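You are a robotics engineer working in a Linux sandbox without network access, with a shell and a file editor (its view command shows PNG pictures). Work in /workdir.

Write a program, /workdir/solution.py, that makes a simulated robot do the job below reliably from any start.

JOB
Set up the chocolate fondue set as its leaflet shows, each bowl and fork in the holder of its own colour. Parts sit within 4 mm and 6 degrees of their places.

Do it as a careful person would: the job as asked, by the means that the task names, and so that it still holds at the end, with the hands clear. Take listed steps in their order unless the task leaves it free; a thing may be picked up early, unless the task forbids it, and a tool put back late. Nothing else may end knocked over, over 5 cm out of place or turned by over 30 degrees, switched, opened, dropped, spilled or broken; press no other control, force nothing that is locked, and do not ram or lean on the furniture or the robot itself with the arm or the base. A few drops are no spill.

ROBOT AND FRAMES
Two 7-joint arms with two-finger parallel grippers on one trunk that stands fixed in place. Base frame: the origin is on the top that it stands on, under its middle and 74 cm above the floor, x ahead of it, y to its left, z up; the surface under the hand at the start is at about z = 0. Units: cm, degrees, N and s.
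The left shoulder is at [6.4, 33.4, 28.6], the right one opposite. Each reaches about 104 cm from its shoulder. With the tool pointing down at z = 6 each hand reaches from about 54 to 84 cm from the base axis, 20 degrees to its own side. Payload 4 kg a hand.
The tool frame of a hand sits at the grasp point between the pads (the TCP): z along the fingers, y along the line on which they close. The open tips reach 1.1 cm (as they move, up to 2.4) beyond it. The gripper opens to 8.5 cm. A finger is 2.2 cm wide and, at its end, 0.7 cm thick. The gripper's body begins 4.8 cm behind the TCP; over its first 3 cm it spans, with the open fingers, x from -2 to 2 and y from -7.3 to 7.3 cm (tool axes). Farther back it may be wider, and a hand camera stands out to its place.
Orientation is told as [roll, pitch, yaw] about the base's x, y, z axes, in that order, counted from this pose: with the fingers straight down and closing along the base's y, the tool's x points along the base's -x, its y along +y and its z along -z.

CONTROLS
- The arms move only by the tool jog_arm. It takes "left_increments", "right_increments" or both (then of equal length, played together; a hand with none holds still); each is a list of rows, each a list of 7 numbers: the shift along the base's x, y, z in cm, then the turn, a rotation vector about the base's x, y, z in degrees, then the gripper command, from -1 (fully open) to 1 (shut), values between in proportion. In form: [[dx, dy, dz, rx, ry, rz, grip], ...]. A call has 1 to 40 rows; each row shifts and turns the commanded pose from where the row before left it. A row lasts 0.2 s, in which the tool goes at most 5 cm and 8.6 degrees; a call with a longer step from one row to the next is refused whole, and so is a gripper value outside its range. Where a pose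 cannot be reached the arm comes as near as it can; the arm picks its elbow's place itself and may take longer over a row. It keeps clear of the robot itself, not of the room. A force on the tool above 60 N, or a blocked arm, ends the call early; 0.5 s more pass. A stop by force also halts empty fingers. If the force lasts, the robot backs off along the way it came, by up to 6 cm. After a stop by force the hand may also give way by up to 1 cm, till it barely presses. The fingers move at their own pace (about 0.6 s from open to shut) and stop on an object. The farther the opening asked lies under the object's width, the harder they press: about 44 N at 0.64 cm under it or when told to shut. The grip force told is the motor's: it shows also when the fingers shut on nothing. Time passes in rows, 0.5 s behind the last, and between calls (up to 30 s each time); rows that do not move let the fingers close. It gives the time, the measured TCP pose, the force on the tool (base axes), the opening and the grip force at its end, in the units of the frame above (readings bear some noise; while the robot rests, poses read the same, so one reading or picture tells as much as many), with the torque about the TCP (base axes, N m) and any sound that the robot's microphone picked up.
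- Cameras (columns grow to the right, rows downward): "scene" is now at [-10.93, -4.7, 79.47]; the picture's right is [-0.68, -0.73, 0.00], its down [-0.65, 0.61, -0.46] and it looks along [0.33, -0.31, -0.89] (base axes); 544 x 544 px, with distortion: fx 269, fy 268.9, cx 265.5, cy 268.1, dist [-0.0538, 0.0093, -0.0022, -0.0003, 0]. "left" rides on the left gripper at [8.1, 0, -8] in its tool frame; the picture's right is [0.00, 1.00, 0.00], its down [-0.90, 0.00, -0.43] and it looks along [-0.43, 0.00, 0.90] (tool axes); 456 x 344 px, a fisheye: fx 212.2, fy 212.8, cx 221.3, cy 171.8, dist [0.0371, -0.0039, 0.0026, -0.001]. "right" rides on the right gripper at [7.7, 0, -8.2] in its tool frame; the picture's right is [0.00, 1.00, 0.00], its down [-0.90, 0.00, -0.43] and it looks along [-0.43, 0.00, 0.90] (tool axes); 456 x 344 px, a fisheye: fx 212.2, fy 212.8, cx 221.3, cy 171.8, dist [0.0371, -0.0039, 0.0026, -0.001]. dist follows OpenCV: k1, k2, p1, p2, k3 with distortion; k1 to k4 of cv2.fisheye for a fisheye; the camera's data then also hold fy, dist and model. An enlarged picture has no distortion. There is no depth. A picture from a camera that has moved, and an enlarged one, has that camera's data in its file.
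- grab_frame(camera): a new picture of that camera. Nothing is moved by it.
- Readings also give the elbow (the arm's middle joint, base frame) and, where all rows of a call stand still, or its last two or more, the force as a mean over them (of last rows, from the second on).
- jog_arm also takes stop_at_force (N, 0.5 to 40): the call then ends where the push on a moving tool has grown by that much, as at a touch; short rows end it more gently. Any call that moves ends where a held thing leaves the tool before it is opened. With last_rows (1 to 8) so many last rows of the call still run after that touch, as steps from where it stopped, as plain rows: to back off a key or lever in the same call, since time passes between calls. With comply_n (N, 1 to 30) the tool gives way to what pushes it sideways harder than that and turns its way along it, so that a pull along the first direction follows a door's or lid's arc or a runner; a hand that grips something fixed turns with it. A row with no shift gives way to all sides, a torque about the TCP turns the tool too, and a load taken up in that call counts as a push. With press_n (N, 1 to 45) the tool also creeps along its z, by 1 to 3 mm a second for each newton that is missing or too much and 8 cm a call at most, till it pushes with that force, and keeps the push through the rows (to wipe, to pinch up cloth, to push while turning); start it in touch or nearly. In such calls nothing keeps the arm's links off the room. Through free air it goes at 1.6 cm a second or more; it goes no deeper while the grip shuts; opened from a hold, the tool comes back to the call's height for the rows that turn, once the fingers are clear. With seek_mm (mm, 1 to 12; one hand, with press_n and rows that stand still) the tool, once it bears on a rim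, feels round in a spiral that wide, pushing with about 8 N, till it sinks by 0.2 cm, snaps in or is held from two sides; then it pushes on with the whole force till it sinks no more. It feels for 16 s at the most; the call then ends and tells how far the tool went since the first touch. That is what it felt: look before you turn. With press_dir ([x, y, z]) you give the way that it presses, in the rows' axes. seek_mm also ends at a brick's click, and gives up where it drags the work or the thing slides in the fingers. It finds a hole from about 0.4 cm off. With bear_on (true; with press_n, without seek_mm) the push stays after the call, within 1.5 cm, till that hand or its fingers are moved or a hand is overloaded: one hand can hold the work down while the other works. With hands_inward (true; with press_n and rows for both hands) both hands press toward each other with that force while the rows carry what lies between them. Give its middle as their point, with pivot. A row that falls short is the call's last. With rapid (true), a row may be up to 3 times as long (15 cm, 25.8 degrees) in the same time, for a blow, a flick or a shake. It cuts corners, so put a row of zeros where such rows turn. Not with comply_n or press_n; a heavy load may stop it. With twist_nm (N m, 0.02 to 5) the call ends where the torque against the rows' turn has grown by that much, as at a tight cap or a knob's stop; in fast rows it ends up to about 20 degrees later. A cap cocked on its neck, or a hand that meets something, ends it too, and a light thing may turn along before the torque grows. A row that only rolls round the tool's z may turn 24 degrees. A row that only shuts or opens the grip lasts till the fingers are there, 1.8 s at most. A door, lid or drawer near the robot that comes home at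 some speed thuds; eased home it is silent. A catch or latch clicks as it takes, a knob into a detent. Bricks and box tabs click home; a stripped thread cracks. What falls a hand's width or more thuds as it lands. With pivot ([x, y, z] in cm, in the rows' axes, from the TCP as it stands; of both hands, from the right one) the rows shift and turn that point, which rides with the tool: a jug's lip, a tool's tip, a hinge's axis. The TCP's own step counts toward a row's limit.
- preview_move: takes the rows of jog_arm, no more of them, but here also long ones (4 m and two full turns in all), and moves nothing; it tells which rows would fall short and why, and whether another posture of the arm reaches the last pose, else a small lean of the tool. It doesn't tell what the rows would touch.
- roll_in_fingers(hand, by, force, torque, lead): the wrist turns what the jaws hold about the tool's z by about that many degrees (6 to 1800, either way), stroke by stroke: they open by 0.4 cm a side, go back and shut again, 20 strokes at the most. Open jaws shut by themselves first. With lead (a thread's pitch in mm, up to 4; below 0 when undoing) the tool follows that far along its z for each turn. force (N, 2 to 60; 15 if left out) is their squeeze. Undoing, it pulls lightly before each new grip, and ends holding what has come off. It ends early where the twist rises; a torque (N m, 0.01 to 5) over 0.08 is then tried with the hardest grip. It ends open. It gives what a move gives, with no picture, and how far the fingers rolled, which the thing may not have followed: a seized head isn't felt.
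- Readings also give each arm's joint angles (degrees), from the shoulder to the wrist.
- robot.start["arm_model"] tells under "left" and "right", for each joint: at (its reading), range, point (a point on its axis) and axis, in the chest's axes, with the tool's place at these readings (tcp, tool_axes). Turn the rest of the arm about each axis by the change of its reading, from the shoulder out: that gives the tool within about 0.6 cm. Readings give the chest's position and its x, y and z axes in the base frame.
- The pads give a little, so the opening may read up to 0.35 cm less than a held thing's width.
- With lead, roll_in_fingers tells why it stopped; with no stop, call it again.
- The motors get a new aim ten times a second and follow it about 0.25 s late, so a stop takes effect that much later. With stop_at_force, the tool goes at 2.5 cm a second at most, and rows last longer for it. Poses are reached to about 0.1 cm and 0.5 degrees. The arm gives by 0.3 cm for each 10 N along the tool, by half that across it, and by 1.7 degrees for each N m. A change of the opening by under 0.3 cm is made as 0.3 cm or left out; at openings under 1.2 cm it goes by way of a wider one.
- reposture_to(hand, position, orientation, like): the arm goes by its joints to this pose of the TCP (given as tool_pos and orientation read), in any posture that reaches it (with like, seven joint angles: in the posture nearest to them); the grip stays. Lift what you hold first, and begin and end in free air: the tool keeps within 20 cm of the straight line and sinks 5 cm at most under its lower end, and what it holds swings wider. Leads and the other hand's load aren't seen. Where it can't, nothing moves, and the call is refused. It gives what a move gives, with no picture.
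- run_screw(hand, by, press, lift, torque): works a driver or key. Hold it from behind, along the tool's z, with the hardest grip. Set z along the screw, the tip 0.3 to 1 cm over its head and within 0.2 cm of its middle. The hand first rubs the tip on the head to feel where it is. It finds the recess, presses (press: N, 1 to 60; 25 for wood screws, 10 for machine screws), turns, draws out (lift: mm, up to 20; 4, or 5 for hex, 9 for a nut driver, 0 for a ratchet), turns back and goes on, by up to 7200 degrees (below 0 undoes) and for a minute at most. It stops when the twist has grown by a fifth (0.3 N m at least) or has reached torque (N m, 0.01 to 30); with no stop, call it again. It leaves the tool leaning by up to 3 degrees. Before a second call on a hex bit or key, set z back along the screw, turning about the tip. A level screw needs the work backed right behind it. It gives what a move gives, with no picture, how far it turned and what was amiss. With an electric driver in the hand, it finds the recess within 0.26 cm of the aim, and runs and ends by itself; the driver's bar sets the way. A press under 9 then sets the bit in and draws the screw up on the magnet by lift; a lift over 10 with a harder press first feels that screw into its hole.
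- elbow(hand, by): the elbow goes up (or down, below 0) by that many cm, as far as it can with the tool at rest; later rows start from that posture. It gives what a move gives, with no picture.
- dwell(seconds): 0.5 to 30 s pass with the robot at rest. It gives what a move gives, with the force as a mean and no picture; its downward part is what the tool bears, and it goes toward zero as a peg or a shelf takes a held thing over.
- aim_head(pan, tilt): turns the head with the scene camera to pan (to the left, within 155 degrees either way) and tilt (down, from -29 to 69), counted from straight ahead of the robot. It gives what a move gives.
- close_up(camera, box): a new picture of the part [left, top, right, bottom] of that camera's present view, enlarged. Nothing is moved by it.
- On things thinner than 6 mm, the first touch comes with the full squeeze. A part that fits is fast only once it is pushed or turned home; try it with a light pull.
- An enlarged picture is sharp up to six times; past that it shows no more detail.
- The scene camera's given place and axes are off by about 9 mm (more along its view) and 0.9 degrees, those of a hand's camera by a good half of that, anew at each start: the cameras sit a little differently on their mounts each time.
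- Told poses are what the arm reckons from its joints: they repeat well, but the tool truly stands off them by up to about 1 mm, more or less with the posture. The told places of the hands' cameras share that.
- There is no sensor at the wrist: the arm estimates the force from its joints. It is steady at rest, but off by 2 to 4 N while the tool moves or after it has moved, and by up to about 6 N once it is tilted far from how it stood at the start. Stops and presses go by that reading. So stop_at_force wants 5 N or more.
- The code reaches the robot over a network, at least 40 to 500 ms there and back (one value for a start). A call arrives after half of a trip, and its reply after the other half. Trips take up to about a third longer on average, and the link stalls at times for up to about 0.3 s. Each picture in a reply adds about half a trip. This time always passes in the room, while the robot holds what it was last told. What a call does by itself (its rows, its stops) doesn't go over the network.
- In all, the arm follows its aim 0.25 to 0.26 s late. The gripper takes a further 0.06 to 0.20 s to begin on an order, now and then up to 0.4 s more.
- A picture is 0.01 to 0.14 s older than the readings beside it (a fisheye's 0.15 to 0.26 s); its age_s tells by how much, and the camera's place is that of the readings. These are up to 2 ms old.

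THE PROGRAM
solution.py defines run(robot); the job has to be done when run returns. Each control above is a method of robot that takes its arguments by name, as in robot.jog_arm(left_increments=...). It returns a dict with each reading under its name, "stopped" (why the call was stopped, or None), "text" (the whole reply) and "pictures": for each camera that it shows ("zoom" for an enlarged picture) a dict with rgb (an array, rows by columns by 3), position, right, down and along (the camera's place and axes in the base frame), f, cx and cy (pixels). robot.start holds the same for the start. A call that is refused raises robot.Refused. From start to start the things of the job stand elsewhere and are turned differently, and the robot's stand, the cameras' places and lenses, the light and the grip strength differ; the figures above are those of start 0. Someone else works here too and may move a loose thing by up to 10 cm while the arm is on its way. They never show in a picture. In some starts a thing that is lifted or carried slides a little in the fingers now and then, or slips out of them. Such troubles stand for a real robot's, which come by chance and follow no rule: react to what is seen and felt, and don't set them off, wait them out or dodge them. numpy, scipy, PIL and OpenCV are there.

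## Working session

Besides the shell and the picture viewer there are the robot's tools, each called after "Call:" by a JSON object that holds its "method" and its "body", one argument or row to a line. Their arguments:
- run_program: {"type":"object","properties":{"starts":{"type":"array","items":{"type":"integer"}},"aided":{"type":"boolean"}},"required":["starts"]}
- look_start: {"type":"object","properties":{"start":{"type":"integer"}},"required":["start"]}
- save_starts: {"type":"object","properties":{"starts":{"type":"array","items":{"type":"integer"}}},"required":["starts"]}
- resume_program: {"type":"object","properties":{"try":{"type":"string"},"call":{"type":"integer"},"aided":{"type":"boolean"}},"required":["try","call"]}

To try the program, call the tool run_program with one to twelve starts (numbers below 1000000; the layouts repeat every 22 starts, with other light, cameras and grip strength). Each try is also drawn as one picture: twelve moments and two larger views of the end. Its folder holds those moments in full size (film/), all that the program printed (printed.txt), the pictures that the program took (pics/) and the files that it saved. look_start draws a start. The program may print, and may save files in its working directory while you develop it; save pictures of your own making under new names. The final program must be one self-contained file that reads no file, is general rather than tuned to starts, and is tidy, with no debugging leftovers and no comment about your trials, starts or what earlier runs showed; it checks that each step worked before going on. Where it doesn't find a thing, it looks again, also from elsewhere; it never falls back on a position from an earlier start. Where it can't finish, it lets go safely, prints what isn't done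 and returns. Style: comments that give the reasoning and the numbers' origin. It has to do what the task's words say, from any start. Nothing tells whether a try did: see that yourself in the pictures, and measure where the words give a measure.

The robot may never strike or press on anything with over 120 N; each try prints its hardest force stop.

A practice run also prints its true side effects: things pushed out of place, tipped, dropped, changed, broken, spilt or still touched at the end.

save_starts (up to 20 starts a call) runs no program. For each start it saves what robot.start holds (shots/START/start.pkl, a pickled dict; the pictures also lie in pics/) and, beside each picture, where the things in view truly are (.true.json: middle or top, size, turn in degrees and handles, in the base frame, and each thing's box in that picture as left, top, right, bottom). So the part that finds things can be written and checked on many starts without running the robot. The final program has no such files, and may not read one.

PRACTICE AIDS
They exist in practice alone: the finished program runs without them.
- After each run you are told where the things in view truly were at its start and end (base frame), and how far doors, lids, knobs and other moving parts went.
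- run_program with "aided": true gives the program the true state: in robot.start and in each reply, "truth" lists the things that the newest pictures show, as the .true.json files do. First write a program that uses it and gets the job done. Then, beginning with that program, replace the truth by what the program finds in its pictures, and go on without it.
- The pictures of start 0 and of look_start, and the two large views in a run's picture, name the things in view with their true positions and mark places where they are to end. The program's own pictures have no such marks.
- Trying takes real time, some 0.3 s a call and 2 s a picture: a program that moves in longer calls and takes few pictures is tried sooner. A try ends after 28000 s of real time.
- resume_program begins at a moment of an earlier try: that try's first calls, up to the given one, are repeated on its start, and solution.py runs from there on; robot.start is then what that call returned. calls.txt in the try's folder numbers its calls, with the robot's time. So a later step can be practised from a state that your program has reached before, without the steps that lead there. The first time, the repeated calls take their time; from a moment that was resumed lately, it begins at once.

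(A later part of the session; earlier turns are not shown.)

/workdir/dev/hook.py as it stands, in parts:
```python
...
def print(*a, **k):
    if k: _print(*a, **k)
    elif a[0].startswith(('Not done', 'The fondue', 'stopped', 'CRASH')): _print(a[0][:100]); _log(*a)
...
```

Call:
{"method": "run_program", "body": {
  "starts": [93,112,113,114,116,117,120,121,122,128,129]
}}

```text
start 93: the program ran to its end; ended at 751 s after 415 calls; force stops 0; side effects: none; picture: runs/043_start93/film.png
truly, at the start (base frame, cm): fondue board middle [25.0, -31.5, 3.8], turned 90.0 degrees; burner cup middle [32.3, -50.2, 1.1], turned 88.0 degrees; tea light middle [23.5, -48.9, 0.8], turned 117.0 degrees; stand leg middle [17.0, -7.8, 4.6], turned 85.0 degrees; stand leg middle [17.5, -2.8, 4.6], turned 85.0 degrees; stand leg middle [17.9, 2.2, 4.6], turned 85.0 degrees; pot ring middle [20.9, -61.4, 0.9], turned 90.0 degrees; fondue pot middle [7.1, -55.1, 3.3], turned -3.0 degrees; fondue pot lid middle [39.4, -65.4, 1.8], turned 169.0 degrees; green dip bowl middle [6.7, -23.6, 1.6], turned 107.0 degrees; green fondue fork middle [12.5, -4.6, 8.5], turned 85.0 degrees; yellow dip bowl middle [41.0, -24.4, 1.6], turned -18.0 degrees; yellow fondue fork middle [13.0, 0.0, 8.5], turned 85.0 degrees; red dip bowl middle [33.2, -9.3, 1.6], turned -83.0 degrees; red fondue fork middle [13.4, 4.5, 8.5], turned 85.0 degrees; blue dip bowl middle [29.4, 1.5, 1.6], turned -136.0 degrees
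truly, at the end (base frame, cm): fondue board middle [25.0, -31.5, 3.8], turned 90.0 degrees; burner cup middle [25.0, -31.5, 2.7], turned 123.0 degrees; tea light middle [25.0, -31.6, 3.8], turned 131.0 degrees; stand leg middle [27.5, -27.0, 5.4], turned 99.0 degrees; stand leg middle [19.8, -31.5, 5.4], turned 99.0 degrees; pot ring middle [24.9, -31.6, 8.8], turned -150.0 degrees; fondue pot middle [27.4, -31.6, 12.4], turned 90.0 degrees; fondue pot lid middle [25.1, -31.5, 16.9], turned -150.0 degrees; green dip bowl middle [32.6, -22.0, 3.2], turned 78.0 degrees; green fondue fork middle [27.1, -20.6, 9.4], turned 40.0 degrees; yellow dip bowl middle [17.5, -22.0, 3.2], turned 1.0 degrees; yellow fondue fork middle [23.3, -20.5, 9.4], turned 50.0 degrees; red dip bowl middle [32.5, -41.1, 3.2], turned -139.0 degrees; red fondue fork middle [26.9, -43.0, 9.4], turned -10.0 degrees; blue dip bowl middle [17.6, -41.0, 3.2], turned 160.0 degrees; blue fondue fork middle [23.0, -43.0, 9.4], turned -20.0 degrees
tea light: it is not where it was
The fondue set is set up.

start 112: the program ran to its end; ended at 741 s after 429 calls; force stops 0; side effects: none; picture: runs/043_start112/film.png
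truly, at the start (base frame, cm): fondue board middle [28.6, -51.5, 3.8], turned 90.0 degrees; burner cup middle [33.6, -73.0, 1.1], turned 91.0 degrees; tea light middle [12.9, -62.8, 0.8], turned -6.0 degrees; stand leg middle [19.6, -31.0, 4.6], turned 90.0 degrees; stand leg middle [19.6, -26.0, 4.6], turned 90.0 degrees; stand leg middle [19.6, -21.0, 4.6], turned 90.0 degrees; pot ring middle [22.7, -81.2, 0.9], turned 90.0 degrees; fondue pot middle [8.4, -74.7, 3.3], turned -2.0 degrees; fondue pot lid middle [38.1, -84.6, 1.8], turned 56.0 degrees; green dip bowl middle [40.4, -25.9, 1.6], turned 114.0 degrees; green fondue fork middle [14.9, -28.3, 8.5], turned 90.0 degrees; yellow dip bowl middle [31.6, -23.2, 1.6], turned -61.0 degrees; yellow fondue fork middle [14.9, -23.7, 8.5], turned 90.0 degrees; red dip bowl middle [7.8, -43.1, 1.6], turned -146.0 degrees; red fondue fork middle [14.9, -19.1, 8.5], turned 90.0 degrees; blue dip bowl middle [27.1, -32.7, 1.6], turned -129.0 degrees
truly, at the end (base frame, cm): fondue board middle [28.6, -51.5, 3.8], turned 90.0 degrees; burner cup middle [28.7, -51.5, 2.7], turned 105.0 degrees; tea light middle [28.7, -51.6, 3.8], turned 90.0 degrees; stand leg middle [31.3, -47.1, 5.4], turned 59.0 degrees; stand leg middle [23.4, -51.5, 5.4], turned 38.0 degrees; stand leg middle [31.3, -56.0, 5.4], turned 38.0 degrees; pot ring middle [28.7, -51.6, 8.8], turned 89.0 degrees; fondue pot middle [31.3, -51.6, 12.4], turned 89.0 degrees; fondue pot lid middle [28.9, -51.6, 16.9], turned 78.0 degrees; green dip bowl middle [36.3, -42.1, 3.2], turned 84.0 degrees; green fondue fork middle [30.9, -40.6, 9.4], turned 59.0 degrees; yellow dip bowl middle [21.3, -42.0, 3.2], turned -89.0 degrees; yellow fondue fork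 middle [26.9, -40.6, 9.4], turned 19.0 degrees; red dip bowl middle [36.1, -61.1, 3.2], turned -106.0 degrees; red fondue fork middle [30.5, -63.1, 9.4], turned 2.0 degrees; blue dip bowl middle [21.1, -61.1, 3.2], turned 42.0 degrees
burner cup: stopped in row 1 (right hand): the held thing left the tool; the commanded pose is now the measured one
green bowl: it is not where it was
The fondue set is set up.

start 113: the program ran to its end; ended at 673 s after 389 calls; force stops 0; side effects: none; picture: runs/043_start113/film.png
truly, at the start (base frame, cm): fondue board middle [23.4, -51.2, 3.8], turned 89.0 degrees; burner cup middle [5.3, -44.4, 1.1], turned -31.0 degrees; tea light middle [42.2, -62.5, 0.8], turned -157.0 degrees; stand leg middle [19.6, -31.0, 4.6], turned 90.0 degrees; stand leg middle [19.6, -26.0, 4.6], turned 90.0 degrees; stand leg middle [19.6, -21.0, 4.6], turned 90.0 degrees; pot ring middle [23.5, -77.6, 0.9], turned 97.0 degrees; fondue pot middle [8.3, -74.5, 3.3], turned 4.0 degrees; fondue pot lid middle [38.4, -81.5, 1.8], turned -95.0 degrees; green dip bowl middle [40.4, -50.6, 1.6], turned 45.0 degrees; green fondue fork middle [14.9, -28.3, 8.5], turned 90.0 degrees; yellow dip bowl middle [39.7, -18.0, 1.6], turned -61.0 degrees; yellow fondue fork middle [14.9, -23.7, 8.5], turned 90.0 degrees; red dip bowl middle [37.5, -28.7, 1.6], turned -104.0 degrees; red fondue fork middle [14.9, -19.1, 8.5], turned 90.0 degrees; blue dip bowl middle [27.8, -12.6, 1.6], turned -164.0 degrees
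truly, at the end (base frame, cm): fondue board middle [23.4, -51.2, 3.8], turned 89.0 degrees; burner cup middle [23.4, -51.2, 2.7], turned 9.0 degrees; tea light middle [23.3, -51.2, 3.8], turned -158.0 degrees; stand leg middle [26.0, -46.8, 5.4], turned 59.0 degrees; stand leg middle [18.2, -51.2, 5.4], turned 29.0 degrees; stand leg middle [25.9, -55.7, 5.4], turned 29.0 degrees; pot ring middle [23.4, -51.2, 8.8], turned 89.0 degrees; fondue pot middle [26.0, -51.2, 12.4], turned 89.0 degrees; fondue pot lid middle [23.6, -51.2, 16.9], turned -87.0 degrees; green dip bowl middle [31.1, -41.9, 3.2], turned 83.0 degrees; green fondue fork middle [25.7, -40.2, 9.4], turned 60.0 degrees; yellow dip bowl middle [16.1, -41.6, 3.2], turned -80.0 degrees; yellow fondue fork middle [21.8, -40.3, 9.4], turned 20.0 degrees; red dip bowl middle [30.8, -60.9, 3.2], turned -141.0 degrees; red fondue fork middle [25.3, -62.7, 9.4], turned 19.0 degrees; blue dip bowl middle [15.7, -60.7, 3.2], turned 112.0 degrees
The fondue set is set up.

start 114: the program ran to its end; ended at 690 s after 389 calls; force stops 0; side effects: none; picture: runs/043_start114/film.png
truly, at the start (base frame, cm): fondue board middle [25.0, -31.5, 3.8], turned 90.0 degrees; burner cup middle [40.4, -38.5, 1.1], turned -22.0 degrees; tea light middle [25.6, -49.9, 0.8], turned 80.0 degrees; stand leg middle [19.2, -9.4, 4.6], turned 80.0 degrees; stand leg middle [20.1, -4.5, 4.6], turned 80.0 degrees; stand leg middle [20.9, 0.4, 4.6], turned 80.0 degrees; pot ring middle [22.7, -61.2, 0.9], turned 90.0 degrees; fondue pot middle [8.4, -57.0, 3.3], turned -3.0 degrees; fondue pot lid middle [38.1, -56.5, 1.8], turned 104.0 degrees; green dip bowl middle [34.9, -4.1, 1.6], turned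 60.0 degrees; green fondue fork middle [15.0, -5.9, 8.5], turned 80.0 degrees; yellow dip bowl middle [41.9, -20.3, 1.6], turned 49.0 degrees; yellow fondue fork middle [15.8, -1.4, 8.5], turned 80.0 degrees; red dip bowl middle [32.0, 6.3, 1.6], turned 11.0 degrees; red fondue fork middle [16.6, 3.1, 8.5], turned 80.0 degrees; blue dip bowl middle [5.1, -21.0, 1.6], turned 72.0 degrees
truly, at the end (base frame, cm): fondue board middle [25.0, -31.5, 3.8], turned 90.0 degrees; burner cup middle [25.0, -31.5, 2.7], turned -9.0 degrees; tea light middle [25.0, -31.5, 3.8], turned 132.0 degrees; stand leg middle [27.6, -27.0, 5.4], turned 97.0 degrees; stand leg middle [19.8, -31.5, 5.4], turned 99.0 degrees; stand leg middle [27.6, -36.0, 5.4], turned 59.0 degrees; pot ring middle [25.0, -31.5, 8.8], turned -150.0 degrees; fondue pot middle [27.5, -31.4, 12.4], turned 90.0 degrees; fondue pot lid middle [25.0, -31.5, 16.9], turned 151.0 degrees; green dip bowl middle [32.5, -22.0, 3.2], turned 38.0 degrees; green fondue fork middle [26.9, -20.5, 9.4], turned 30.0 degrees; yellow dip bowl middle [17.5, -21.9, 3.2], turned 67.0 degrees; yellow fondue fork middle [23.4, -20.6, 9.4], turned 50.0 degrees; red dip bowl middle [32.5, -41.0, 3.2], turned 47.0 degrees; red fondue fork middle [26.8, -43.0, 9.4], turned -10.0 degrees; blue dip bowl middle [17.6, -41.0, 3.2], turned -47.0 degrees
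The fondue set is set up.

start 116: the program ran to its end; ended at 872 s after 423 calls; force stops 0; side effects: none; picture: runs/043_start116/film.png
truly, at the start (base frame, cm): fondue board middle [25.0, -41.5, 3.8], turned 90.0 degrees; burner cup middle [5.6, -49.6, 1.1], turned -61.0 degrees; tea light middle [40.0, -39.5, 0.8], turned 26.0 degrees; stand leg middle [16.4, -17.4, 4.6], turned 87.0 degrees; stand leg middle [16.7, -12.4, 4.6], turned 87.0 degrees; stand leg middle [16.9, -7.4, 4.6], turned 87.0 degrees; pot ring middle [23.7, -68.5, 0.9], turned 104.0 degrees; fondue pot middle [7.6, -65.5, 3.3], turned -178.0 degrees; fondue pot lid middle [40.5, -64.6, 1.8], turned 165.0 degrees; green dip bowl middle [38.6, -22.6, 1.6], turned 134.0 degrees; green fondue fork middle [11.8, -14.5, 8.5], turned 87.0 degrees; yellow dip bowl middle [32.1, -12.8, 1.6], turned 65.0 degrees; yellow fondue fork middle [12.0, -9.9, 8.5], turned 87.0 degrees; red dip bowl middle [29.5, -21.6, 1.6], turned 32.0 degrees; red fondue fork middle [12.3, -5.3, 8.5], turned 87.0 degrees; blue dip bowl middle [36.9, -3.8, 1.6], turned 129.0 degrees
truly, at the end (base frame, cm): fondue board middle [25.0, -41.5, 3.8], turned 90.0 degrees; tea light middle [25.0, -41.5, 3.8], turned 7.0 degrees; stand leg middle [27.6, -37.0, 5.4], turned 73.0 degrees; stand leg middle [19.8, -41.5, 5.4], turned 64.0 degrees; stand leg middle [27.6, -46.0, 5.4], turned 45.0 degrees; pot ring middle [25.0, -41.5, 8.8], turned 90.0 degrees; fondue pot middle [27.6, -41.5, 12.4], turned 91.0 degrees; fondue pot lid middle [25.1, -41.5, 16.9], turned 179.0 degrees; green dip bowl middle [32.6, -32.0, 3.2], turned 123.0 degrees; green fondue fork middle [27.0, -30.6, 9.4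], turned 24.0 degrees; yellow dip bowl middle [17.6, -32.0, 3.2], turned 69.0 degrees; yellow fondue fork middle [23.2, -30.6, 9.4], turned 24.0 degrees; red dip bowl middle [32.6, -51.0, 3.2], turned -20.0 degrees; red fondue fork middle [26.9, -53.0, 9.4], turned -16.0 degrees; blue dip bowl middle [17.6, -51.0, 3.2], turned 63.0 degrees; blue fondue fork middle [23.0, -52.8, 9.4], turned -35.0 degrees
burner cup: stopped in row 3 (right hand): the held thing left the tool; the commanded pose is now the measured one
The fondue set is set up.

start 117: the program ran to its end; ended at 751 s after 387 calls; force stops 0; side effects: none; picture: runs/043_start117/film.png
truly, at the start (base frame, cm): fondue board middle [25.0, -46.5, 3.8], turned 90.0 degrees; burner cup middle [6.3, -53.2, 1.1], turned 15.0 degrees; tea light middle [40.6, -68.3, 0.8], turned 105.0 degrees; stand leg middle [27.5, -21.3, 4.6], turned 74.0 degrees; stand leg middle [28.9, -16.5, 4.6], turned 74.0 degrees; stand leg middle [30.2, -11.7, 4.6], turned 74.0 degrees; pot ring middle [23.8, -76.3, 0.9], turned 93.0 degrees; fondue pot middle [8.5, -71.2, 3.3], turned 13.0 degrees; fondue pot lid middle [39.6, -79.9, 1.8], turned 125.0 degrees; green dip bowl middle [40.9, -28.1, 1.6], turned -61.0 degrees; green fondue fork middle [23.7, -17.4, 8.5], turned 74.0 degrees; yellow dip bowl middle [41.1, -8.9, 1.6], turned -15.0 degrees; yellow fondue fork middle [24.9, -13.0, 8.5], turned 74.0 degrees; red dip bowl middle [41.8, -44.9, 1.6], turned -32.0 degrees; red fondue fork middle [26.2, -8.6, 8.5], turned 74.0 degrees; blue dip bowl middle [39.9, -18.0, 1.6], turned -29.0 degrees
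truly, at the end (base frame, cm): fondue board middle [25.0, -46.5, 3.8], turned 90.0 degrees; burner cup middle [25.0, -46.5, 2.7], turned 100.0 degrees; tea light middle [25.1, -46.5, 3.8], turned 113.0 degrees; stand leg middle [27.6, -42.0, 5.4], turned 61.0 degrees; stand leg middle [19.7, -46.5, 5.4], turned 41.0 degrees; stand leg middle [27.6, -51.1, 5.4], turned 32.0 degrees; pot ring middle [25.0, -46.5, 8.8], turned 90.0 degrees; fondue pot middle [27.6, -46.4, 12.4], turned 91.0 degrees; fondue pot lid middle [25.1, -46.4, 16.9], turned 145.0 degrees; green dip bowl middle [32.6, -37.0, 3.2], turned -62.0 degrees; green fondue fork middle [27.0, -35.6, 9.4], turned 23.0 degrees; yellow dip bowl middle [17.5, -36.9, 3.2], turned 48.0 degrees; yellow fondue fork middle [23.2, -35.6, 9.4], turned 21.0 degrees; red dip bowl middle [32.5, -56.0, 3.2], turned -44.0 degrees; red fondue fork middle [26.9, -58.1, 9.4], turned 0.0 degrees; blue dip bowl middle [17.4, -56.1, 3.2], turned 171.0 degrees
The fondue set is set up.

start 120: the program ran to its end; ended at 632 s after 393 calls; force stops 0; side effects: none; picture: runs/043_start120/film.png
truly, at the start (base frame, cm): fondue board middle [25.3, -40.7, 3.8], turned 92.0 degrees; burner cup middle [38.5, -61.5, 1.1], turned 43.0 degrees; tea light middle [41.3, -51.2, 0.8], turned -10.0 degrees; stand leg middle [12.3, -19.7, 4.6], turned 90.0 degrees; stand leg middle [12.3, -14.7, 4.6], turned 90.0 degrees; stand leg middle [12.4, -9.7, 4.6], turned 90.0 degrees; pot ring middle [22.3, -68.5, 0.9], turned 81.0 degrees; fondue pot middle [7.2, -68.1, 3.3], turned 5.0 degrees; fondue pot lid middle [37.0, -72.5, 1.8], turned 173.0 degrees; green dip bowl middle [29.0, -2.0, 1.6], turned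 169.0 degrees; green fondue fork middle [7.6, -17.0, 8.5], turned 90.0 degrees; yellow dip bowl middle [39.4, -13.0, 1.6], turned -102.0 degrees; yellow fondue fork middle [7.6, -12.4, 8.5], turned 90.0 degrees; red dip bowl middle [8.0, -47.4, 1.6], turned 97.0 degrees; red fondue fork middle [7.6, -7.8, 8.5], turned 90.0 degrees; blue dip bowl middle [26.3, -19.3, 1.6], turned -101.0 degrees
truly, at the end (base frame, cm): fondue board middle [25.3, -40.7, 3.8], turned 92.0 degrees; burner cup middle [25.3, -40.7, 2.7], turned 83.0 degrees; tea light middle [25.3, -40.7, 3.8], turned -13.0 degrees; stand leg middle [27.8, -36.1, 5.4], turned 71.0 degrees; stand leg middle [20.1, -40.8, 5.4], turned 42.0 degrees; stand leg middle [28.0, -45.2, 5.4], turned 42.0 degrees; pot ring middle [25.2, -40.7, 8.8], turned 92.0 degrees; fondue pot middle [27.8, -40.6, 12.4], turned 90.0 degrees; fondue pot lid middle [25.2, -40.6, 16.9], turned -162.0 degrees; green dip bowl middle [32.6, -31.0, 3.2], turned -124.0 degrees; green fondue fork middle [27.0, -29.7, 9.4], turned 22.0 degrees; yellow dip bowl middle [17.6, -31.4, 3.2], turned -111.0 degrees; yellow fondue fork middle [23.2, -29.8, 9.4], turned 22.0 degrees; red dip bowl middle [33.1, -50.0, 3.2], turned 129.0 degrees; red fondue fork middle [27.4, -52.1, 9.4], turned -18.0 degrees; blue dip bowl middle [18.1, -50.4, 3.2], turned 171.0 degrees
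The fondue set is set up.

start 121: the program ran to its end; ended at 692 s after 394 calls; force stops 0; side effects: none; picture: runs/043_start121/film.png
truly, at the start (base frame, cm): fondue board middle [28.3, -40.3, 3.8], turned 10.0 degrees; burner cup middle [20.6, -58.2, 1.1], turned -28.0 degrees; tea light middle [33.0, -58.7, 0.8], turned -88.0 degrees; stand leg middle [17.8, -20.4, 4.6], turned 87.0 degrees; stand leg middle [18.1, -15.4, 4.6], turned 87.0 degrees; stand leg middle [18.3, -10.4, 4.6], turned 87.0 degrees; pot ring middle [22.6, -71.0, 0.9], turned 90.0 degrees; fondue pot middle [4.3, -72.4, 3.3], turned -61.0 degrees; fondue pot lid middle [37.7, -73.2, 1.8], turned 85.0 degrees; green dip bowl middle [32.6, -13.0, 1.6], turned 178.0 degrees; green fondue fork middle [13.2, -17.4, 8.5], turned 87.0 degrees; yellow dip bowl middle [33.4, -22.7, 1.6], turned -87.0 degrees; yellow fondue fork middle [13.5, -12.8, 8.5], turned 87.0 degrees; red dip bowl middle [6.6, -44.5, 1.6], turned 81.0 degrees; red fondue fork middle [13.7, -8.2, 8.5], turned 87.0 degrees; blue dip bowl middle [26.1, -3.0, 1.6], turned -83.0 degrees
truly, at the end (base frame, cm): fondue board middle [28.3, -40.3, 3.8], turned 10.0 degrees; burner cup middle [28.4, -40.3, 2.7], turned 14.0 degrees; tea light middle [28.3, -40.3, 3.8], turned -59.0 degrees; stand leg middle [33.2, -42.1, 5.4], turned 63.0 degrees; stand leg middle [27.5, -35.2, 5.4], turned 73.0 degrees; stand leg middle [24.3, -43.7, 5.4], turned 44.0 degrees; pot ring middle [28.4, -40.3, 8.8], turned 130.0 degrees; fondue pot middle [28.8, -42.6, 12.4], turned 9.0 degrees; fondue pot lid middle [28.3, -40.2, 16.9], turned 114.0 degrees; green dip bowl middle [39.0, -46.2, 3.2], turned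 89.0 degrees; green fondue fork middle [39.4, -40.5, 9.4], turned -46.0 degrees; yellow dip bowl middle [36.5, -31.3, 3.2], turned -63.0 degrees; yellow fondue fork middle [39.1, -36.9, 9.4], turned 4.0 degrees; red dip bowl middle [20.2, -49.4, 3.2], turned 93.0 degrees; red fondue fork middle [17.3, -44.3, 9.3], turned -46.0 degrees; blue dip bowl middle [17.8, -34.5, 3.2], turned 22.0 degrees
The fondue set is set up.

start 122: the program ran to its end; ended at 707 s after 419 calls; force stops 0; side effects: none; picture: runs/043_start122/film.png
truly, at the start (base frame, cm): fondue board middle [25.0, -41.5, 3.8], turned 90.0 degrees; burner cup middle [41.8, -50.3, 1.1], turned -45.0 degrees; tea light middle [21.2, -59.7, 0.8], turned 91.0 degrees; stand leg middle [19.4, -22.0, 4.6], turned 90.0 degrees; stand leg middle [19.4, -17.0, 4.6], turned 90.0 degrees; stand leg middle [19.4, -12.0, 4.6], turned 90.0 degrees; pot ring middle [22.6, -70.6, 0.9], turned 87.0 degrees; fondue pot middle [6.8, -60.9, 3.3], turned -178.0 degrees; fondue pot lid middle [39.0, -75.3, 1.8], turned 140.0 degrees; green dip bowl middle [42.0, -33.1, 1.6], turned 37.0 degrees; green fondue fork middle [14.6, -19.3, 8.5], turned 90.0 degrees; yellow dip bowl middle [38.1, -4.5, 1.6], turned -63.0 degrees; yellow fondue fork middle [14.6, -14.7, 8.5], turned 90.0 degrees; red dip bowl middle [39.0, -18.9, 1.6], turned 55.0 degrees; red fondue fork middle [14.6, -10.1, 8.5], turned 90.0 degrees; blue dip bowl middle [4.2, -16.0, 1.6], turned 67.0 degrees
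truly, at the end (base frame, cm): fondue board middle [25.0, -41.5, 3.8], turned 90.0 degrees; burner cup middle [25.0, -41.5, 2.7], turned -93.0 degrees; tea light middle [25.0, -41.5, 3.8], turned 116.0 degrees; stand leg middle [27.6, -37.0, 5.4], turned 70.0 degrees; stand leg middle [19.8, -41.5, 5.4], turned 59.0 degrees; stand leg middle [27.6, -46.0, 5.4], turned 40.0 degrees; pot ring middle [25.1, -41.6, 8.8], turned 90.0 degrees; fondue pot middle [27.6, -41.6, 12.4], turned 90.0 degrees; fondue pot lid middle [25.1, -41.6, 16.9], turned 167.0 degrees; green dip bowl middle [32.6, -32.0, 3.2], turned 42.0 degrees; green fondue fork middle [27.1, -30.6, 9.4], turned 40.0 degrees; yellow dip bowl middle [17.6, -32.0, 3.2], turned -11.0 degrees; yellow fondue fork middle [23.3, -30.5, 9.4], turned 40.0 degrees; red dip bowl middle [32.5, -51.1, 3.2], turned 1.0 degrees; red fondue fork middle [26.8, -53.0, 9.4], turned -10.0 degrees; blue dip bowl middle [17.5, -51.1, 3.2], turned -152.0 degrees
burner cup: it is not where it was
The fondue set is set up.

start 128: the program ran to its end; ended at 772 s after 396 calls; force stops 0; side effects: none; picture: runs/043_start128/film.png
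truly, at the start (base frame, cm): fondue board middle [25.0, -31.5, 3.8], turned 90.0 degrees; burner cup middle [25.1, -49.6, 1.1], turned 143.0 degrees; tea light middle [40.6, -46.7, 0.8], turned 24.0 degrees; stand leg middle [19.7, -10.3, 4.6], turned 85.0 degrees; stand leg middle [20.1, -5.4, 4.6], turned 85.0 degrees; stand leg middle [20.6, -0.4, 4.6], turned 85.0 degrees; pot ring middle [22.0, -62.3, 0.9], turned 95.0 degrees; fondue pot middle [7.9, -57.6, 3.3], turned 2.0 degrees; fondue pot lid middle [38.1, -60.1, 1.8], turned -138.0 degrees; green dip bowl middle [41.0, -25.3, 1.6], turned -146.0 degrees; green fondue fork middle [15.2, -7.2, 8.5], turned 85.0 degrees; yellow dip bowl middle [29.4, -2.3, 1.6], turned -2.0 degrees; yellow fondue fork middle [15.6, -2.6, 8.5], turned 85.0 degrees; red dip bowl middle [44.2, -10.8, 1.6], turned -143.0 degrees; red fondue fork middle [16.0, 1.9, 8.5], turned 85.0 degrees; blue dip bowl middle [7.3, -21.0, 1.6], turned 56.0 degrees
truly, at the end (base frame, cm): fondue board middle [25.0, -31.5, 3.8], turned 90.0 degrees; burner cup middle [25.1, -31.5, 2.7], turned -168.0 degrees; tea light middle [25.0, -31.5, 3.8], turned 44.0 degrees; stand leg middle [27.6, -27.0, 5.4], turned 100.0 degrees; stand leg middle [19.8, -31.5, 5.4], turned 100.0 degrees; stand leg middle [27.6, -36.0, 5.4], turned 60.0 degrees; pot ring middle [25.0, -31.6, 8.8], turned -150.0 degrees; fondue pot middle [27.5, -31.6, 12.4], turned 90.0 degrees; fondue pot lid middle [25.0, -31.6, 16.9], turned -91.0 degrees; green dip bowl middle [32.5, -22.0, 3.2], turned -142.0 degrees; green fondue fork middle [27.1, -20.6, 9.4], turned 40.0 degrees; yellow dip bowl middle [17.6, -22.0, 3.2], turned -14.0 degrees; yellow fondue fork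 middle [23.4, -20.5, 9.4], turned 51.0 degrees; red dip bowl middle [32.5, -41.1, 3.2], turned 163.0 degrees; red fondue fork middle [26.8, -43.0, 9.4], turned -8.0 degrees; blue dip bowl middle [17.5, -41.1, 3.2], turned -72.0 degrees
The fondue set is set up.

start 129: the program ran to its end; ended at 805 s after 436 calls; force stops 0; side effects: none; picture: runs/043_start129/film.png
truly, at the start (base frame, cm): fondue board middle [24.3, -34.5, 3.8], turned 86.0 degrees; burner cup middle [40.3, -42.5, 1.1], turned 0.0 degrees; tea light middle [33.1, -53.9, 0.8], turned 102.0 degrees; stand leg middle [15.7, -9.9, 4.6], turned 84.0 degrees; stand leg middle [16.3, -4.9, 4.6], turned 84.0 degrees; stand leg middle [16.8, 0.1, 4.6], turned 84.0 degrees; pot ring middle [22.0, -62.5, 0.9], turned 94.0 degrees; fondue pot middle [7.5, -58.1, 3.3], turned -175.0 degrees; fondue pot lid middle [37.9, -65.8, 1.8], turned -36.0 degrees; green dip bowl middle [35.1, -9.0, 1.6], turned 33.0 degrees; green fondue fork middle [11.3, -6.7, 8.5], turned 84.0 degrees; yellow dip bowl middle [28.6, 3.3, 1.6], turned 149.0 degrees; yellow fondue fork middle [11.8, -2.1, 8.5], turned 84.0 degrees; red dip bowl middle [5.2, -23.0, 1.6], turned 117.0 degrees; red fondue fork middle [12.3, 2.5, 8.5], turned 84.0 degrees; blue dip bowl middle [41.7, -18.5, 1.6], turned -154.0 degrees
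truly, at the end (base frame, cm): fondue board middle [24.3, -34.5, 3.8], turned 86.0 degrees; burner cup middle [24.3, -34.5, 2.7], turned 11.0 degrees; tea light middle [24.3, -34.5, 3.8], turned 136.0 degrees; stand leg middle [26.6, -39.3, 5.4], turned 56.0 degrees; pot ring middle [24.4, -34.6, 8.8], turned -154.0 degrees; fondue pot middle [26.9, -34.7, 12.4], turned 86.0 degrees; fondue pot lid middle [24.4, -34.5, 16.9], turned 1.0 degrees; green dip bowl middle [32.6, -25.6, 3.2], turned 0.0 degrees; green fondue fork middle [27.2, -23.8, 9.4], turned 26.0 degrees; yellow dip bowl middle [17.6, -24.5, 3.2], turned -160.0 degrees; yellow fondue fork middle [23.5, -23.5, 9.4], turned 36.0 degrees; red dip bowl middle [31.1, -44.6, 3.2], turned 41.0 degrees; red fondue fork middle [25.4, -46.2, 9.4], turned -14.0 degrees; blue dip bowl middle [16.1, -43.5, 3.2], turned 147.0 degrees; blue fondue fork middle [21.5, -45.9, 9.4], turned -24.0 degrees; chocolate door middle [35.0, 30.3, 3.5], turned 90.0 degrees
blue bowl: the fingers met something
The fondue set is set up.
```

```bash
cd /workdir; cmp solution.py /tmp/final_040.py && echo same; cat /tmp/chk.py | head -60; cat /tmp/fin.py
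```

```text
same
import numpy as np
# start: board(x,y,yaw); centred parts; legs; ring yaw; pot(x,y,yaw); bowls g,y,r,b; forks g,y,r,(b)
D={
66:((23.8,-40.6,93),[(23.9,-40.6),(23.8,-40.6),(23.9,-40.6),(23.9,-40.6)],[(26.2,-35.9),(18.7,-40.9),(26.7,-45.0)],93,(26.3,-40.5,93),[(30.8,-30.7),(15.9,-31.5),(31.9,-49.8),(16.9,-50.6)],[(24.8,-29.0),(21.6,-29.9),(26.3,-52.0)]),
67:((25.7,-42.1,89),[(25.7,-42.0),(25.7,-42.1),(25.7,-42.0)],[(28.4,-37.6),(20.4,-42.0),(28.2,-46.6)],89,(28.3,-42.1,88),[(33.4,-32.8),(18.4,-32.4),(33.0,-51.8),(18.0,-51.5)],[(28.0,-31.2),(23.7,-30.6),(27.8,-53.2),(23.5,-53.6)]),
68:((28.6,-51.5,90),[(28.7,-51.5),(28.7,-51.6),(28.6,-51.6),(28.7,-51.5)],[(31.2,-47.0),(23.4,-51.5),(31.2,-56.0)],90,(31.1,-51.6,89),[(36.2,-42.1),(21.3,-42.0),(36.1,-61.1),(21.0,-61.0)],[(30.3,-40.1),(26.9,-40.6),(30.7,-63.0)]),
69:((23.4,-51.2,89),[(23.4,-51.3),(23.4,-51.3),(23.4,-51.3),(23.4,-51.2)],[(26.0,-46.7),(18.2,-51.2),(25.9,-55.8)],89,(26.0,-51.3,89),[(31.0,-41.8),(16.1,-41.7),(30.8,-60.9),(15.8,-60.7)],[(25.1,-39.8),(21.5,-39.7),(25.1,-62.2)]),
70:((25.0,-31.5,90),[(25.1,-31.5),(25.0,-31.4),(25.1,-31.5),(25.0,-31.5)],[(19.8,-31.5),(27.6,-36.0)],-150,(27.5,-31.5,90),[(32.5,-22.0),(17.5,-21.9),(32.6,-41.0),(17.6,-41.0)],[(26.8,-20.0),(23.4,-20.6),(26.9,-42.4),(23.4,-42.8)]),
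71:((25.0,-31.5,90),[(25.0,-31.5),(25.1,-31.5),(25.0,-31.5),(25.1,-31.4)],[(27.6,-27.0),(19.8,-31.5),(27.6,-36.0)],-150,(27.5,-31.4,89),[(32.6,-22.0),(17.5,-21.9),(32.5,-41.0),(17.5,-41.0)],[(27.0,-20.6),(23.2,-20.2),(26.8,-43.0)]),
72:((25.0,-41.5,90),[(25.0,-41.4),(25.0,-41.5),(25.1,-41.4),(25.2,-41.5)],[(27.6,-37.0),(19.8,-41.5),(27.6,-46.0)],90,(27.6,-41.4,90),[(32.6,-31.9),(17.5,-31.9),(32.6,-51.0),(17.5,-51.1)],[(27.1,-30.6),(23.1,-30.0),(26.8,-53.0)]),
73:((25.0,-46.5,90),[(25.0,-46.4),(25.0,-46.5),(24.9,-46.5),(24.9,-46.4)],[(27.6,-42.0),(19.8,-46.6),(27.6,-51.0)],90,(27.5,-46.4,89),[(32.5,-37.0),(17.5,-36.9),(32.4,-56.1),(17.4,-56.0)],[(26.7,-35.0),(23.2,-35.6),(26.7,-58.0)]),
74:((24.3,-31.2,88),[(24.3,-31.2),(24.3,-31.1),(24.3,-31.2),(24.3,-31.1)],[(27.1,-26.8),(19.0,-31.0),(26.7,-35.8)],-152,(26.7,-31.1,88),[(32.2,-21.9),(17.1,-21.4),(31.5,-40.9),(16.5,-40.5)],[(26.3,-19.8),(22.5,-19.7),(25.8,-42.9)]),
78:((25.0,-41.5,90),[(25.1,-41.5),(25.0,-41.6),(25.0,-41.6),(25.1,-41.5)],[(27.6,-37.0),(19.8,-41.5),(27.6,-46.0)],90,(27.6,-41.5,91),[(32.6,-32.0),(17.6,-32.0),(32.6,-51.0),(17.6,-51.0)],[(27.0,-30.6),(23.3,-30.2),(26.9,-52.4)]),
85:((24.4,-34.5,86),[(24.4,-34.5),(24.4,-34.5),(24.4,-34.6),(24.4,-34.6)],[(27.3,-30.2),(19.1,-34.2),(26.6,-39.2)],-154,(26.8,-34.6,86),[(32.6,-25.6),(17.6,-24.5),(31.2,-44.6),(16.2,-43.4)],[(26.8,-23.2),(23.5,-23.5),(25.6,-45.5)]),
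}
for s,(b,c,legs,ry,pot,bowls,forks) in D.items():
    a=np.radians(b[2]-90); R=np.array([[np.cos(a),-np.sin(a)],[np.sin(a),np.cos(a)]]); L=lambda p:(np.array(p)-b[:2])@R
    n=lambda v:np.linalg.norm(v,axis=-1)
    so=5.2*np.array([[np.cos(t),np.sin(t)] for t in np.radians([60,180,300])])
    print(s,'centred %.2f legs %.2f ring turn %d pot %.2f turn %d bowls %.2f forks'%(n(L(c)).max(),max(n(so-l).min() for l in L(legs)),(ry-b[2]+60)%120-60,n(L(pot[:2])-(2.4,0)),pot[2]-b[2],n(L(bowls)-[(7.5,9.5),(-7.5,9.5),(7.5,-9.5),(-7.5,-9.5)]).max()),np.round(n(L(forks)-np.array([(1.9,11.2),(-1.9,11.2),(1.9,-11.2),(-1.9,-11.2)])[:len(forks)]),2))
import sys;sys.path.insert(0,'/workdir/dev')
from lib import *
B={75:(27.0,-41.7,90),76:(25.3,-40.7,92),77:(28.3,-40.3,10),79:(25.6,-40.8,93),80:(23.5,-46.3,90),81:(29.8,-42.1,171),82:(25.3,-40.1,89),83:(25.0,-51.5,90),84:(25,-31.5,90),86:(25,-41.5,90),87:(25.3,-40.5,90)}
def load(f,seat=Pose()):
    d=json.load(open(f)); d['rgb']=cv2.imread(f[:-4]+'png')[...,::-1]
    return View(d,camera_pose(d)@seat,None,[block((500,501),(0,1),(0,1))],np.ones(3,'f')*.6)
for s,(x,y,a) in B.items():
    fs=sorted(glob.glob('/workdir/runs/038_start%d/pics/*zoom.json'%s))
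    V=[load(f) for f in fs[:8]]; told=V[0].camera
    board,sh=fit(BOARD,Pose((x,y,0),turn(z=a-90)),V,[],UPRIGHT,reaches=(14,10,7,5,3,2),seat_spread=(0.7,)*6)
    seat=told.inverse()@V[0].camera
    parts=leaflet_steps()
    for p in parts: p.pose=board@p.seat
    V=[load(f,seat) for f in (fs[-3:] if s!=76 else fs[-11:])]
    board,sh2=fit(BOARD,board,V,[q for p in parts for q in p.solids],ON_TABLE.spread)
    for p in parts: p.pose=board@p.seat
    out=[]
    for p in parts[-4:]:
        others=[board@q for q in BOARD.solids]+[q for r in parts if r is not p for q in r.solids]
        pose,k=locate(p.shape,p.pose,V,others,IN_SEAT,Pose(p.middle))
        t=angle_between(pose.axis,UP); mid=(p.pose.inverse()@pose@(7.75*UP))[:2]
        out.append('%s %.1f deg %.2f cm (%.2f)'%(p.name[:3],t,np.hypot(*mid),k))
    print(s,'board %.2f %.2f'%(sh,sh2),' | '.join(out),flush=True)
```

```bash
cd /workdir; cat > /tmp/chk2.py <<'E'
import numpy as np
D={
93:((25.0,-31.5,90),[(25.0,-31.5),(25.0,-31.6),(24.9,-31.6),(25.1,-31.5)],[(27.5,-27.0),(19.8,-31.5)],-150,(27.4,-31.6,90),[(32.6,-22.0),(17.5,-22.0),(32.5,-41.1),(17.6,-41.0)],[(27.1,-20.6),(23.3,-20.5),(26.9,-43.0),(23.0,-43.0)]),
112:((28.6,-51.5,90),[(28.7,-51.5),(28.7,-51.6),(28.7,-51.6),(28.9,-51.6)],[(31.3,-47.1),(23.4,-51.5),(31.3,-56.0)],89,(31.3,-51.6,89),[(36.3,-42.1),(21.3,-42.0),(36.1,-61.1),(21.1,-61.1)],[(30.9,-40.6),(26.9,-40.6),(30.5,-63.1)]),
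113:((23.4,-51.2,89),[(23.4,-51.2),(23.3,-51.2),(23.4,-51.2),(23.6,-51.2)],[(26.0,-46.8),(18.2,-51.2),(25.9,-55.7)],89,(26.0,-51.2,89),[(31.1,-41.9),(16.1,-41.6),(30.8,-60.9),(15.7,-60.7)],[(25.7,-40.2),(21.8,-40.3),(25.3,-62.7)]),
114:((25.0,-31.5,90),[(25.0,-31.5)],[(27.6,-27.0),(19.8,-31.5),(27.6,-36.0)],-150,(27.5,-31.4,90),[(32.5,-22.0),(17.5,-21.9),(32.5,-41.0),(17.6,-41.0)],[(26.9,-20.5),(23.4,-20.6),(26.8,-43.0)]),
116:((25.0,-41.5,90),[(25.0,-41.5),(25.1,-41.5)],[(27.6,-37.0),(19.8,-41.5),(27.6,-46.0)],90,(27.6,-41.5,91),[(32.6,-32.0),(17.6,-32.0),(32.6,-51.0),(17.6,-51.0)],[(27.0,-30.6),(23.2,-30.6),(26.9,-53.0),(23.0,-52.8)]),
117:((25.0,-46.5,90),[(25.0,-46.5),(25.1,-46.5),(25.1,-46.4)],[(27.6,-42.0),(19.7,-46.5),(27.6,-51.1)],90,(27.6,-46.4,91),[(32.6,-37.0),(17.5,-36.9),(32.5,-56.0),(17.4,-56.1)],[(27.0,-35.6),(23.2,-35.6),(26.9,-58.1)]),
120:((25.3,-40.7,92),[(25.3,-40.7),(25.2,-40.7),(25.2,-40.6)],[(27.8,-36.1),(20.1,-40.8),(28.0,-45.2)],92,(27.8,-40.6,90),[(32.6,-31.0),(17.6,-31.4),(33.1,-50.0),(18.1,-50.4)],[(27.0,-29.7),(23.2,-29.8),(27.4,-52.1)]),
121:((28.3,-40.3,10),[(28.4,-40.3),(28.3,-40.3),(28.3,-40.2)],[(33.2,-42.1),(27.5,-35.2),(24.3,-43.7)],130,(28.8,-42.6,9),[(39.0,-46.2),(36.5,-31.3),(20.2,-49.4),(17.8,-34.5)],[(39.4,-40.5),(39.1,-36.9),(17.3,-44.3)]),
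122:((25.0,-41.5,90),[(25.0,-41.5),(25.1,-41.6)],[(27.6,-37.0),(19.8,-41.5),(27.6,-46.0)],90,(27.6,-41.6,90),[(32.6,-32.0),(17.6,-32.0),(32.5,-51.1),(17.5,-51.1)],[(27.1,-30.6),(23.3,-30.5),(26.8,-53.0)]),
128:((25.0,-31.5,90),[(25.1,-31.5),(25.0,-31.6)],[(27.6,-27.0),(19.8,-31.5),(27.6,-36.0)],-150,(27.5,-31.6,90),[(32.5,-22.0),(17.6,-22.0),(32.5,-41.1),(17.5,-41.1)],[(27.1,-20.6),(23.4,-20.5),(26.8,-43.0)]),
129:((24.3,-34.5,86),[(24.3,-34.5),(24.4,-34.6),(24.4,-34.5)],[(26.6,-39.3)],-154,(26.9,-34.7,86),[(32.6,-25.6),(17.6,-24.5),(31.1,-44.6),(16.1,-43.5)],[(27.2,-23.8),(23.5,-23.5),(25.4,-46.2),(21.5,-45.9)]),
}
E
tail -5 /tmp/chk.py >> /tmp/chk2.py; python3 /tmp/chk2.py
ls runs/043_start93/film; python3 - <<'E'
from PIL import Image
import glob
print(Image.open('/workdir/runs/043_start93/film.png').size)
for f in sorted(glob.glob('/workdir/runs/043_start93/film/*'))[-4:]:
    try: print(f, Image.open(f).size)
    except Exception as e: print(f)
E
sed -e "s/^B=.*/B={93:(25,-31.5,90),112:(28.6,-51.5,90),113:(23.4,-51.2,89),114:(25,-31.5,90),116:(25,-41.5,90),117:(25,-46.5,90),120:(25.3,-40.7,92),121:(28.3,-40.3,10),122:(25,-41.5,90),128:(25,-31.5,90),129:(24.3,-34.5,86)}/" -e "s/038_start/043_start/" /tmp/fin.py > /tmp/fin2.py; timeout 200 python3 /tmp/fin2.py
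```

```text
93 centred 0.14 legs 0.10 ring turn 0 pot 0.10 turn 0 bowls 0.10 forks [0.36 0.28 0.3  0.32]
112 centred 0.32 legs 0.14 ring turn -1 pot 0.32 turn -1 bowls 0.22 forks [0.5  0.36 0.4 ]
113 centred 0.20 legs 0.10 ring turn 0 pot 0.20 turn 0 bowls 0.14 forks [0.26 0.35 0.33]
114 centred 0.00 legs 0.00 ring turn 0 pot 0.14 turn 0 bowls 0.10 forks [0.2  0.42 0.32]
116 centred 0.10 legs 0.00 ring turn 0 pot 0.20 turn 1 bowls 0.10 forks [0.32 0.32 0.3  0.14]
117 centred 0.14 legs 0.10 ring turn 0 pot 0.22 turn 1 bowls 0.14 forks [0.32 0.32 0.4 ]
120 centred 0.14 legs 0.11 ring turn 0 pot 0.10 turn -2 bowls 0.15 forks [0.32 0.3  0.33]
121 centred 0.10 legs 0.11 ring turn 0 pot 0.10 turn -1 bowls 0.17 forks [0.38 0.43 0.35]
122 centred 0.14 legs 0.00 ring turn 0 pot 0.22 turn 0 bowls 0.10 forks [0.36 0.28 0.32]
128 centred 0.10 legs 0.00 ring turn 0 pot 0.14 turn 0 bowls 0.10 forks [0.36 0.36 0.32]
129 centred 0.14 legs 0.13 ring turn 0 pot 0.21 turn 0 bowls 0.16 forks [0.41 0.44 0.39 0.38]
00_0s.png
01_30s.png
02_87s.png
03_113s.png
04_148s.png
05_185s.png
06_249s.png
07_313s.png
08_387s.png
09_479s.png
10_627s.png
11_751s.png
(1280, 1000)
/workdir/runs/043_start93/film/08_387s.png (640, 400)
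/workdir/runs/043_start93/film/09_479s.png (640, 400)
/workdir/runs/043_start93/film/10_627s.png (640, 400)
/workdir/runs/043_start93/film/11_751s.png (640, 400)
93 board 0.76 0.80 blu 1.7 deg 0.31 cm (0.79) | red 1.2 deg 0.38 cm (0.58) | yel 1.1 deg 0.31 cm (0.83) | gre 1.5 deg 0.32 cm (0.65)
112 board 0.70 0.77 blu 1.8 deg 0.33 cm (0.84) | red 2.4 deg 0.40 cm (0.81) | yel 2.3 deg 0.25 cm (0.49) | gre 1.8 deg 0.34 cm (0.78)
113 board 0.78 0.86 blu 1.8 deg 0.35 cm (0.85) | red 1.5 deg 0.34 cm (0.82) | yel 1.8 deg 0.33 cm (0.57) | gre 1.5 deg 0.30 cm (0.81)
114 board 0.68 0.69 blu 1.5 deg 0.32 cm (0.71) | red 1.6 deg 0.42 cm (0.62) | yel 2.6 deg 0.33 cm (0.62) | gre 2.4 deg 0.13 cm (0.60)
116 board 0.78 0.83 blu 0.2 deg 0.18 cm (0.55) | red 1.8 deg 0.36 cm (0.80) | yel 1.5 deg 0.36 cm (0.80) | gre 1.4 deg 0.32 cm (0.85)
117 board 0.63 0.71 blu 1.4 deg 0.38 cm (0.70) | red 1.7 deg 0.40 cm (0.76) | yel 2.7 deg 0.25 cm (0.60) | gre 1.8 deg 0.31 cm (0.76)
120 board 0.67 0.71 blu 1.0 deg 0.38 cm (0.69) | red 1.6 deg 0.34 cm (0.74) | yel 2.1 deg 0.29 cm (0.76) | gre 2.1 deg 0.32 cm (0.78)
121 board 0.64 0.65 blu 1.1 deg 0.38 cm (0.60) | red 2.8 deg 0.50 cm (0.48) | yel 0.4 deg 0.46 cm (0.68) | gre 2.0 deg 0.27 cm (0.70)
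122 board 0.65 0.67 blu 0.8 deg 0.32 cm (0.71) | red 1.4 deg 0.33 cm (0.72) | yel 1.6 deg 0.36 cm (0.69) | gre 1.3 deg 0.35 cm (0.69)
128 board 0.79 0.80 blu 1.8 deg 0.34 cm (0.79) | red 1.2 deg 0.66 cm (0.55) | yel 1.6 deg 0.29 cm (0.82) | gre 1.7 deg 0.29 cm (0.65)
129 board 0.70 0.66 blu 2.0 deg 0.34 cm (0.82) | red 1.6 deg 0.34 cm (0.81) | yel 6.3 deg 1.46 cm (0.56) | gre 4.7 deg 1.58 cm (0.49)
```

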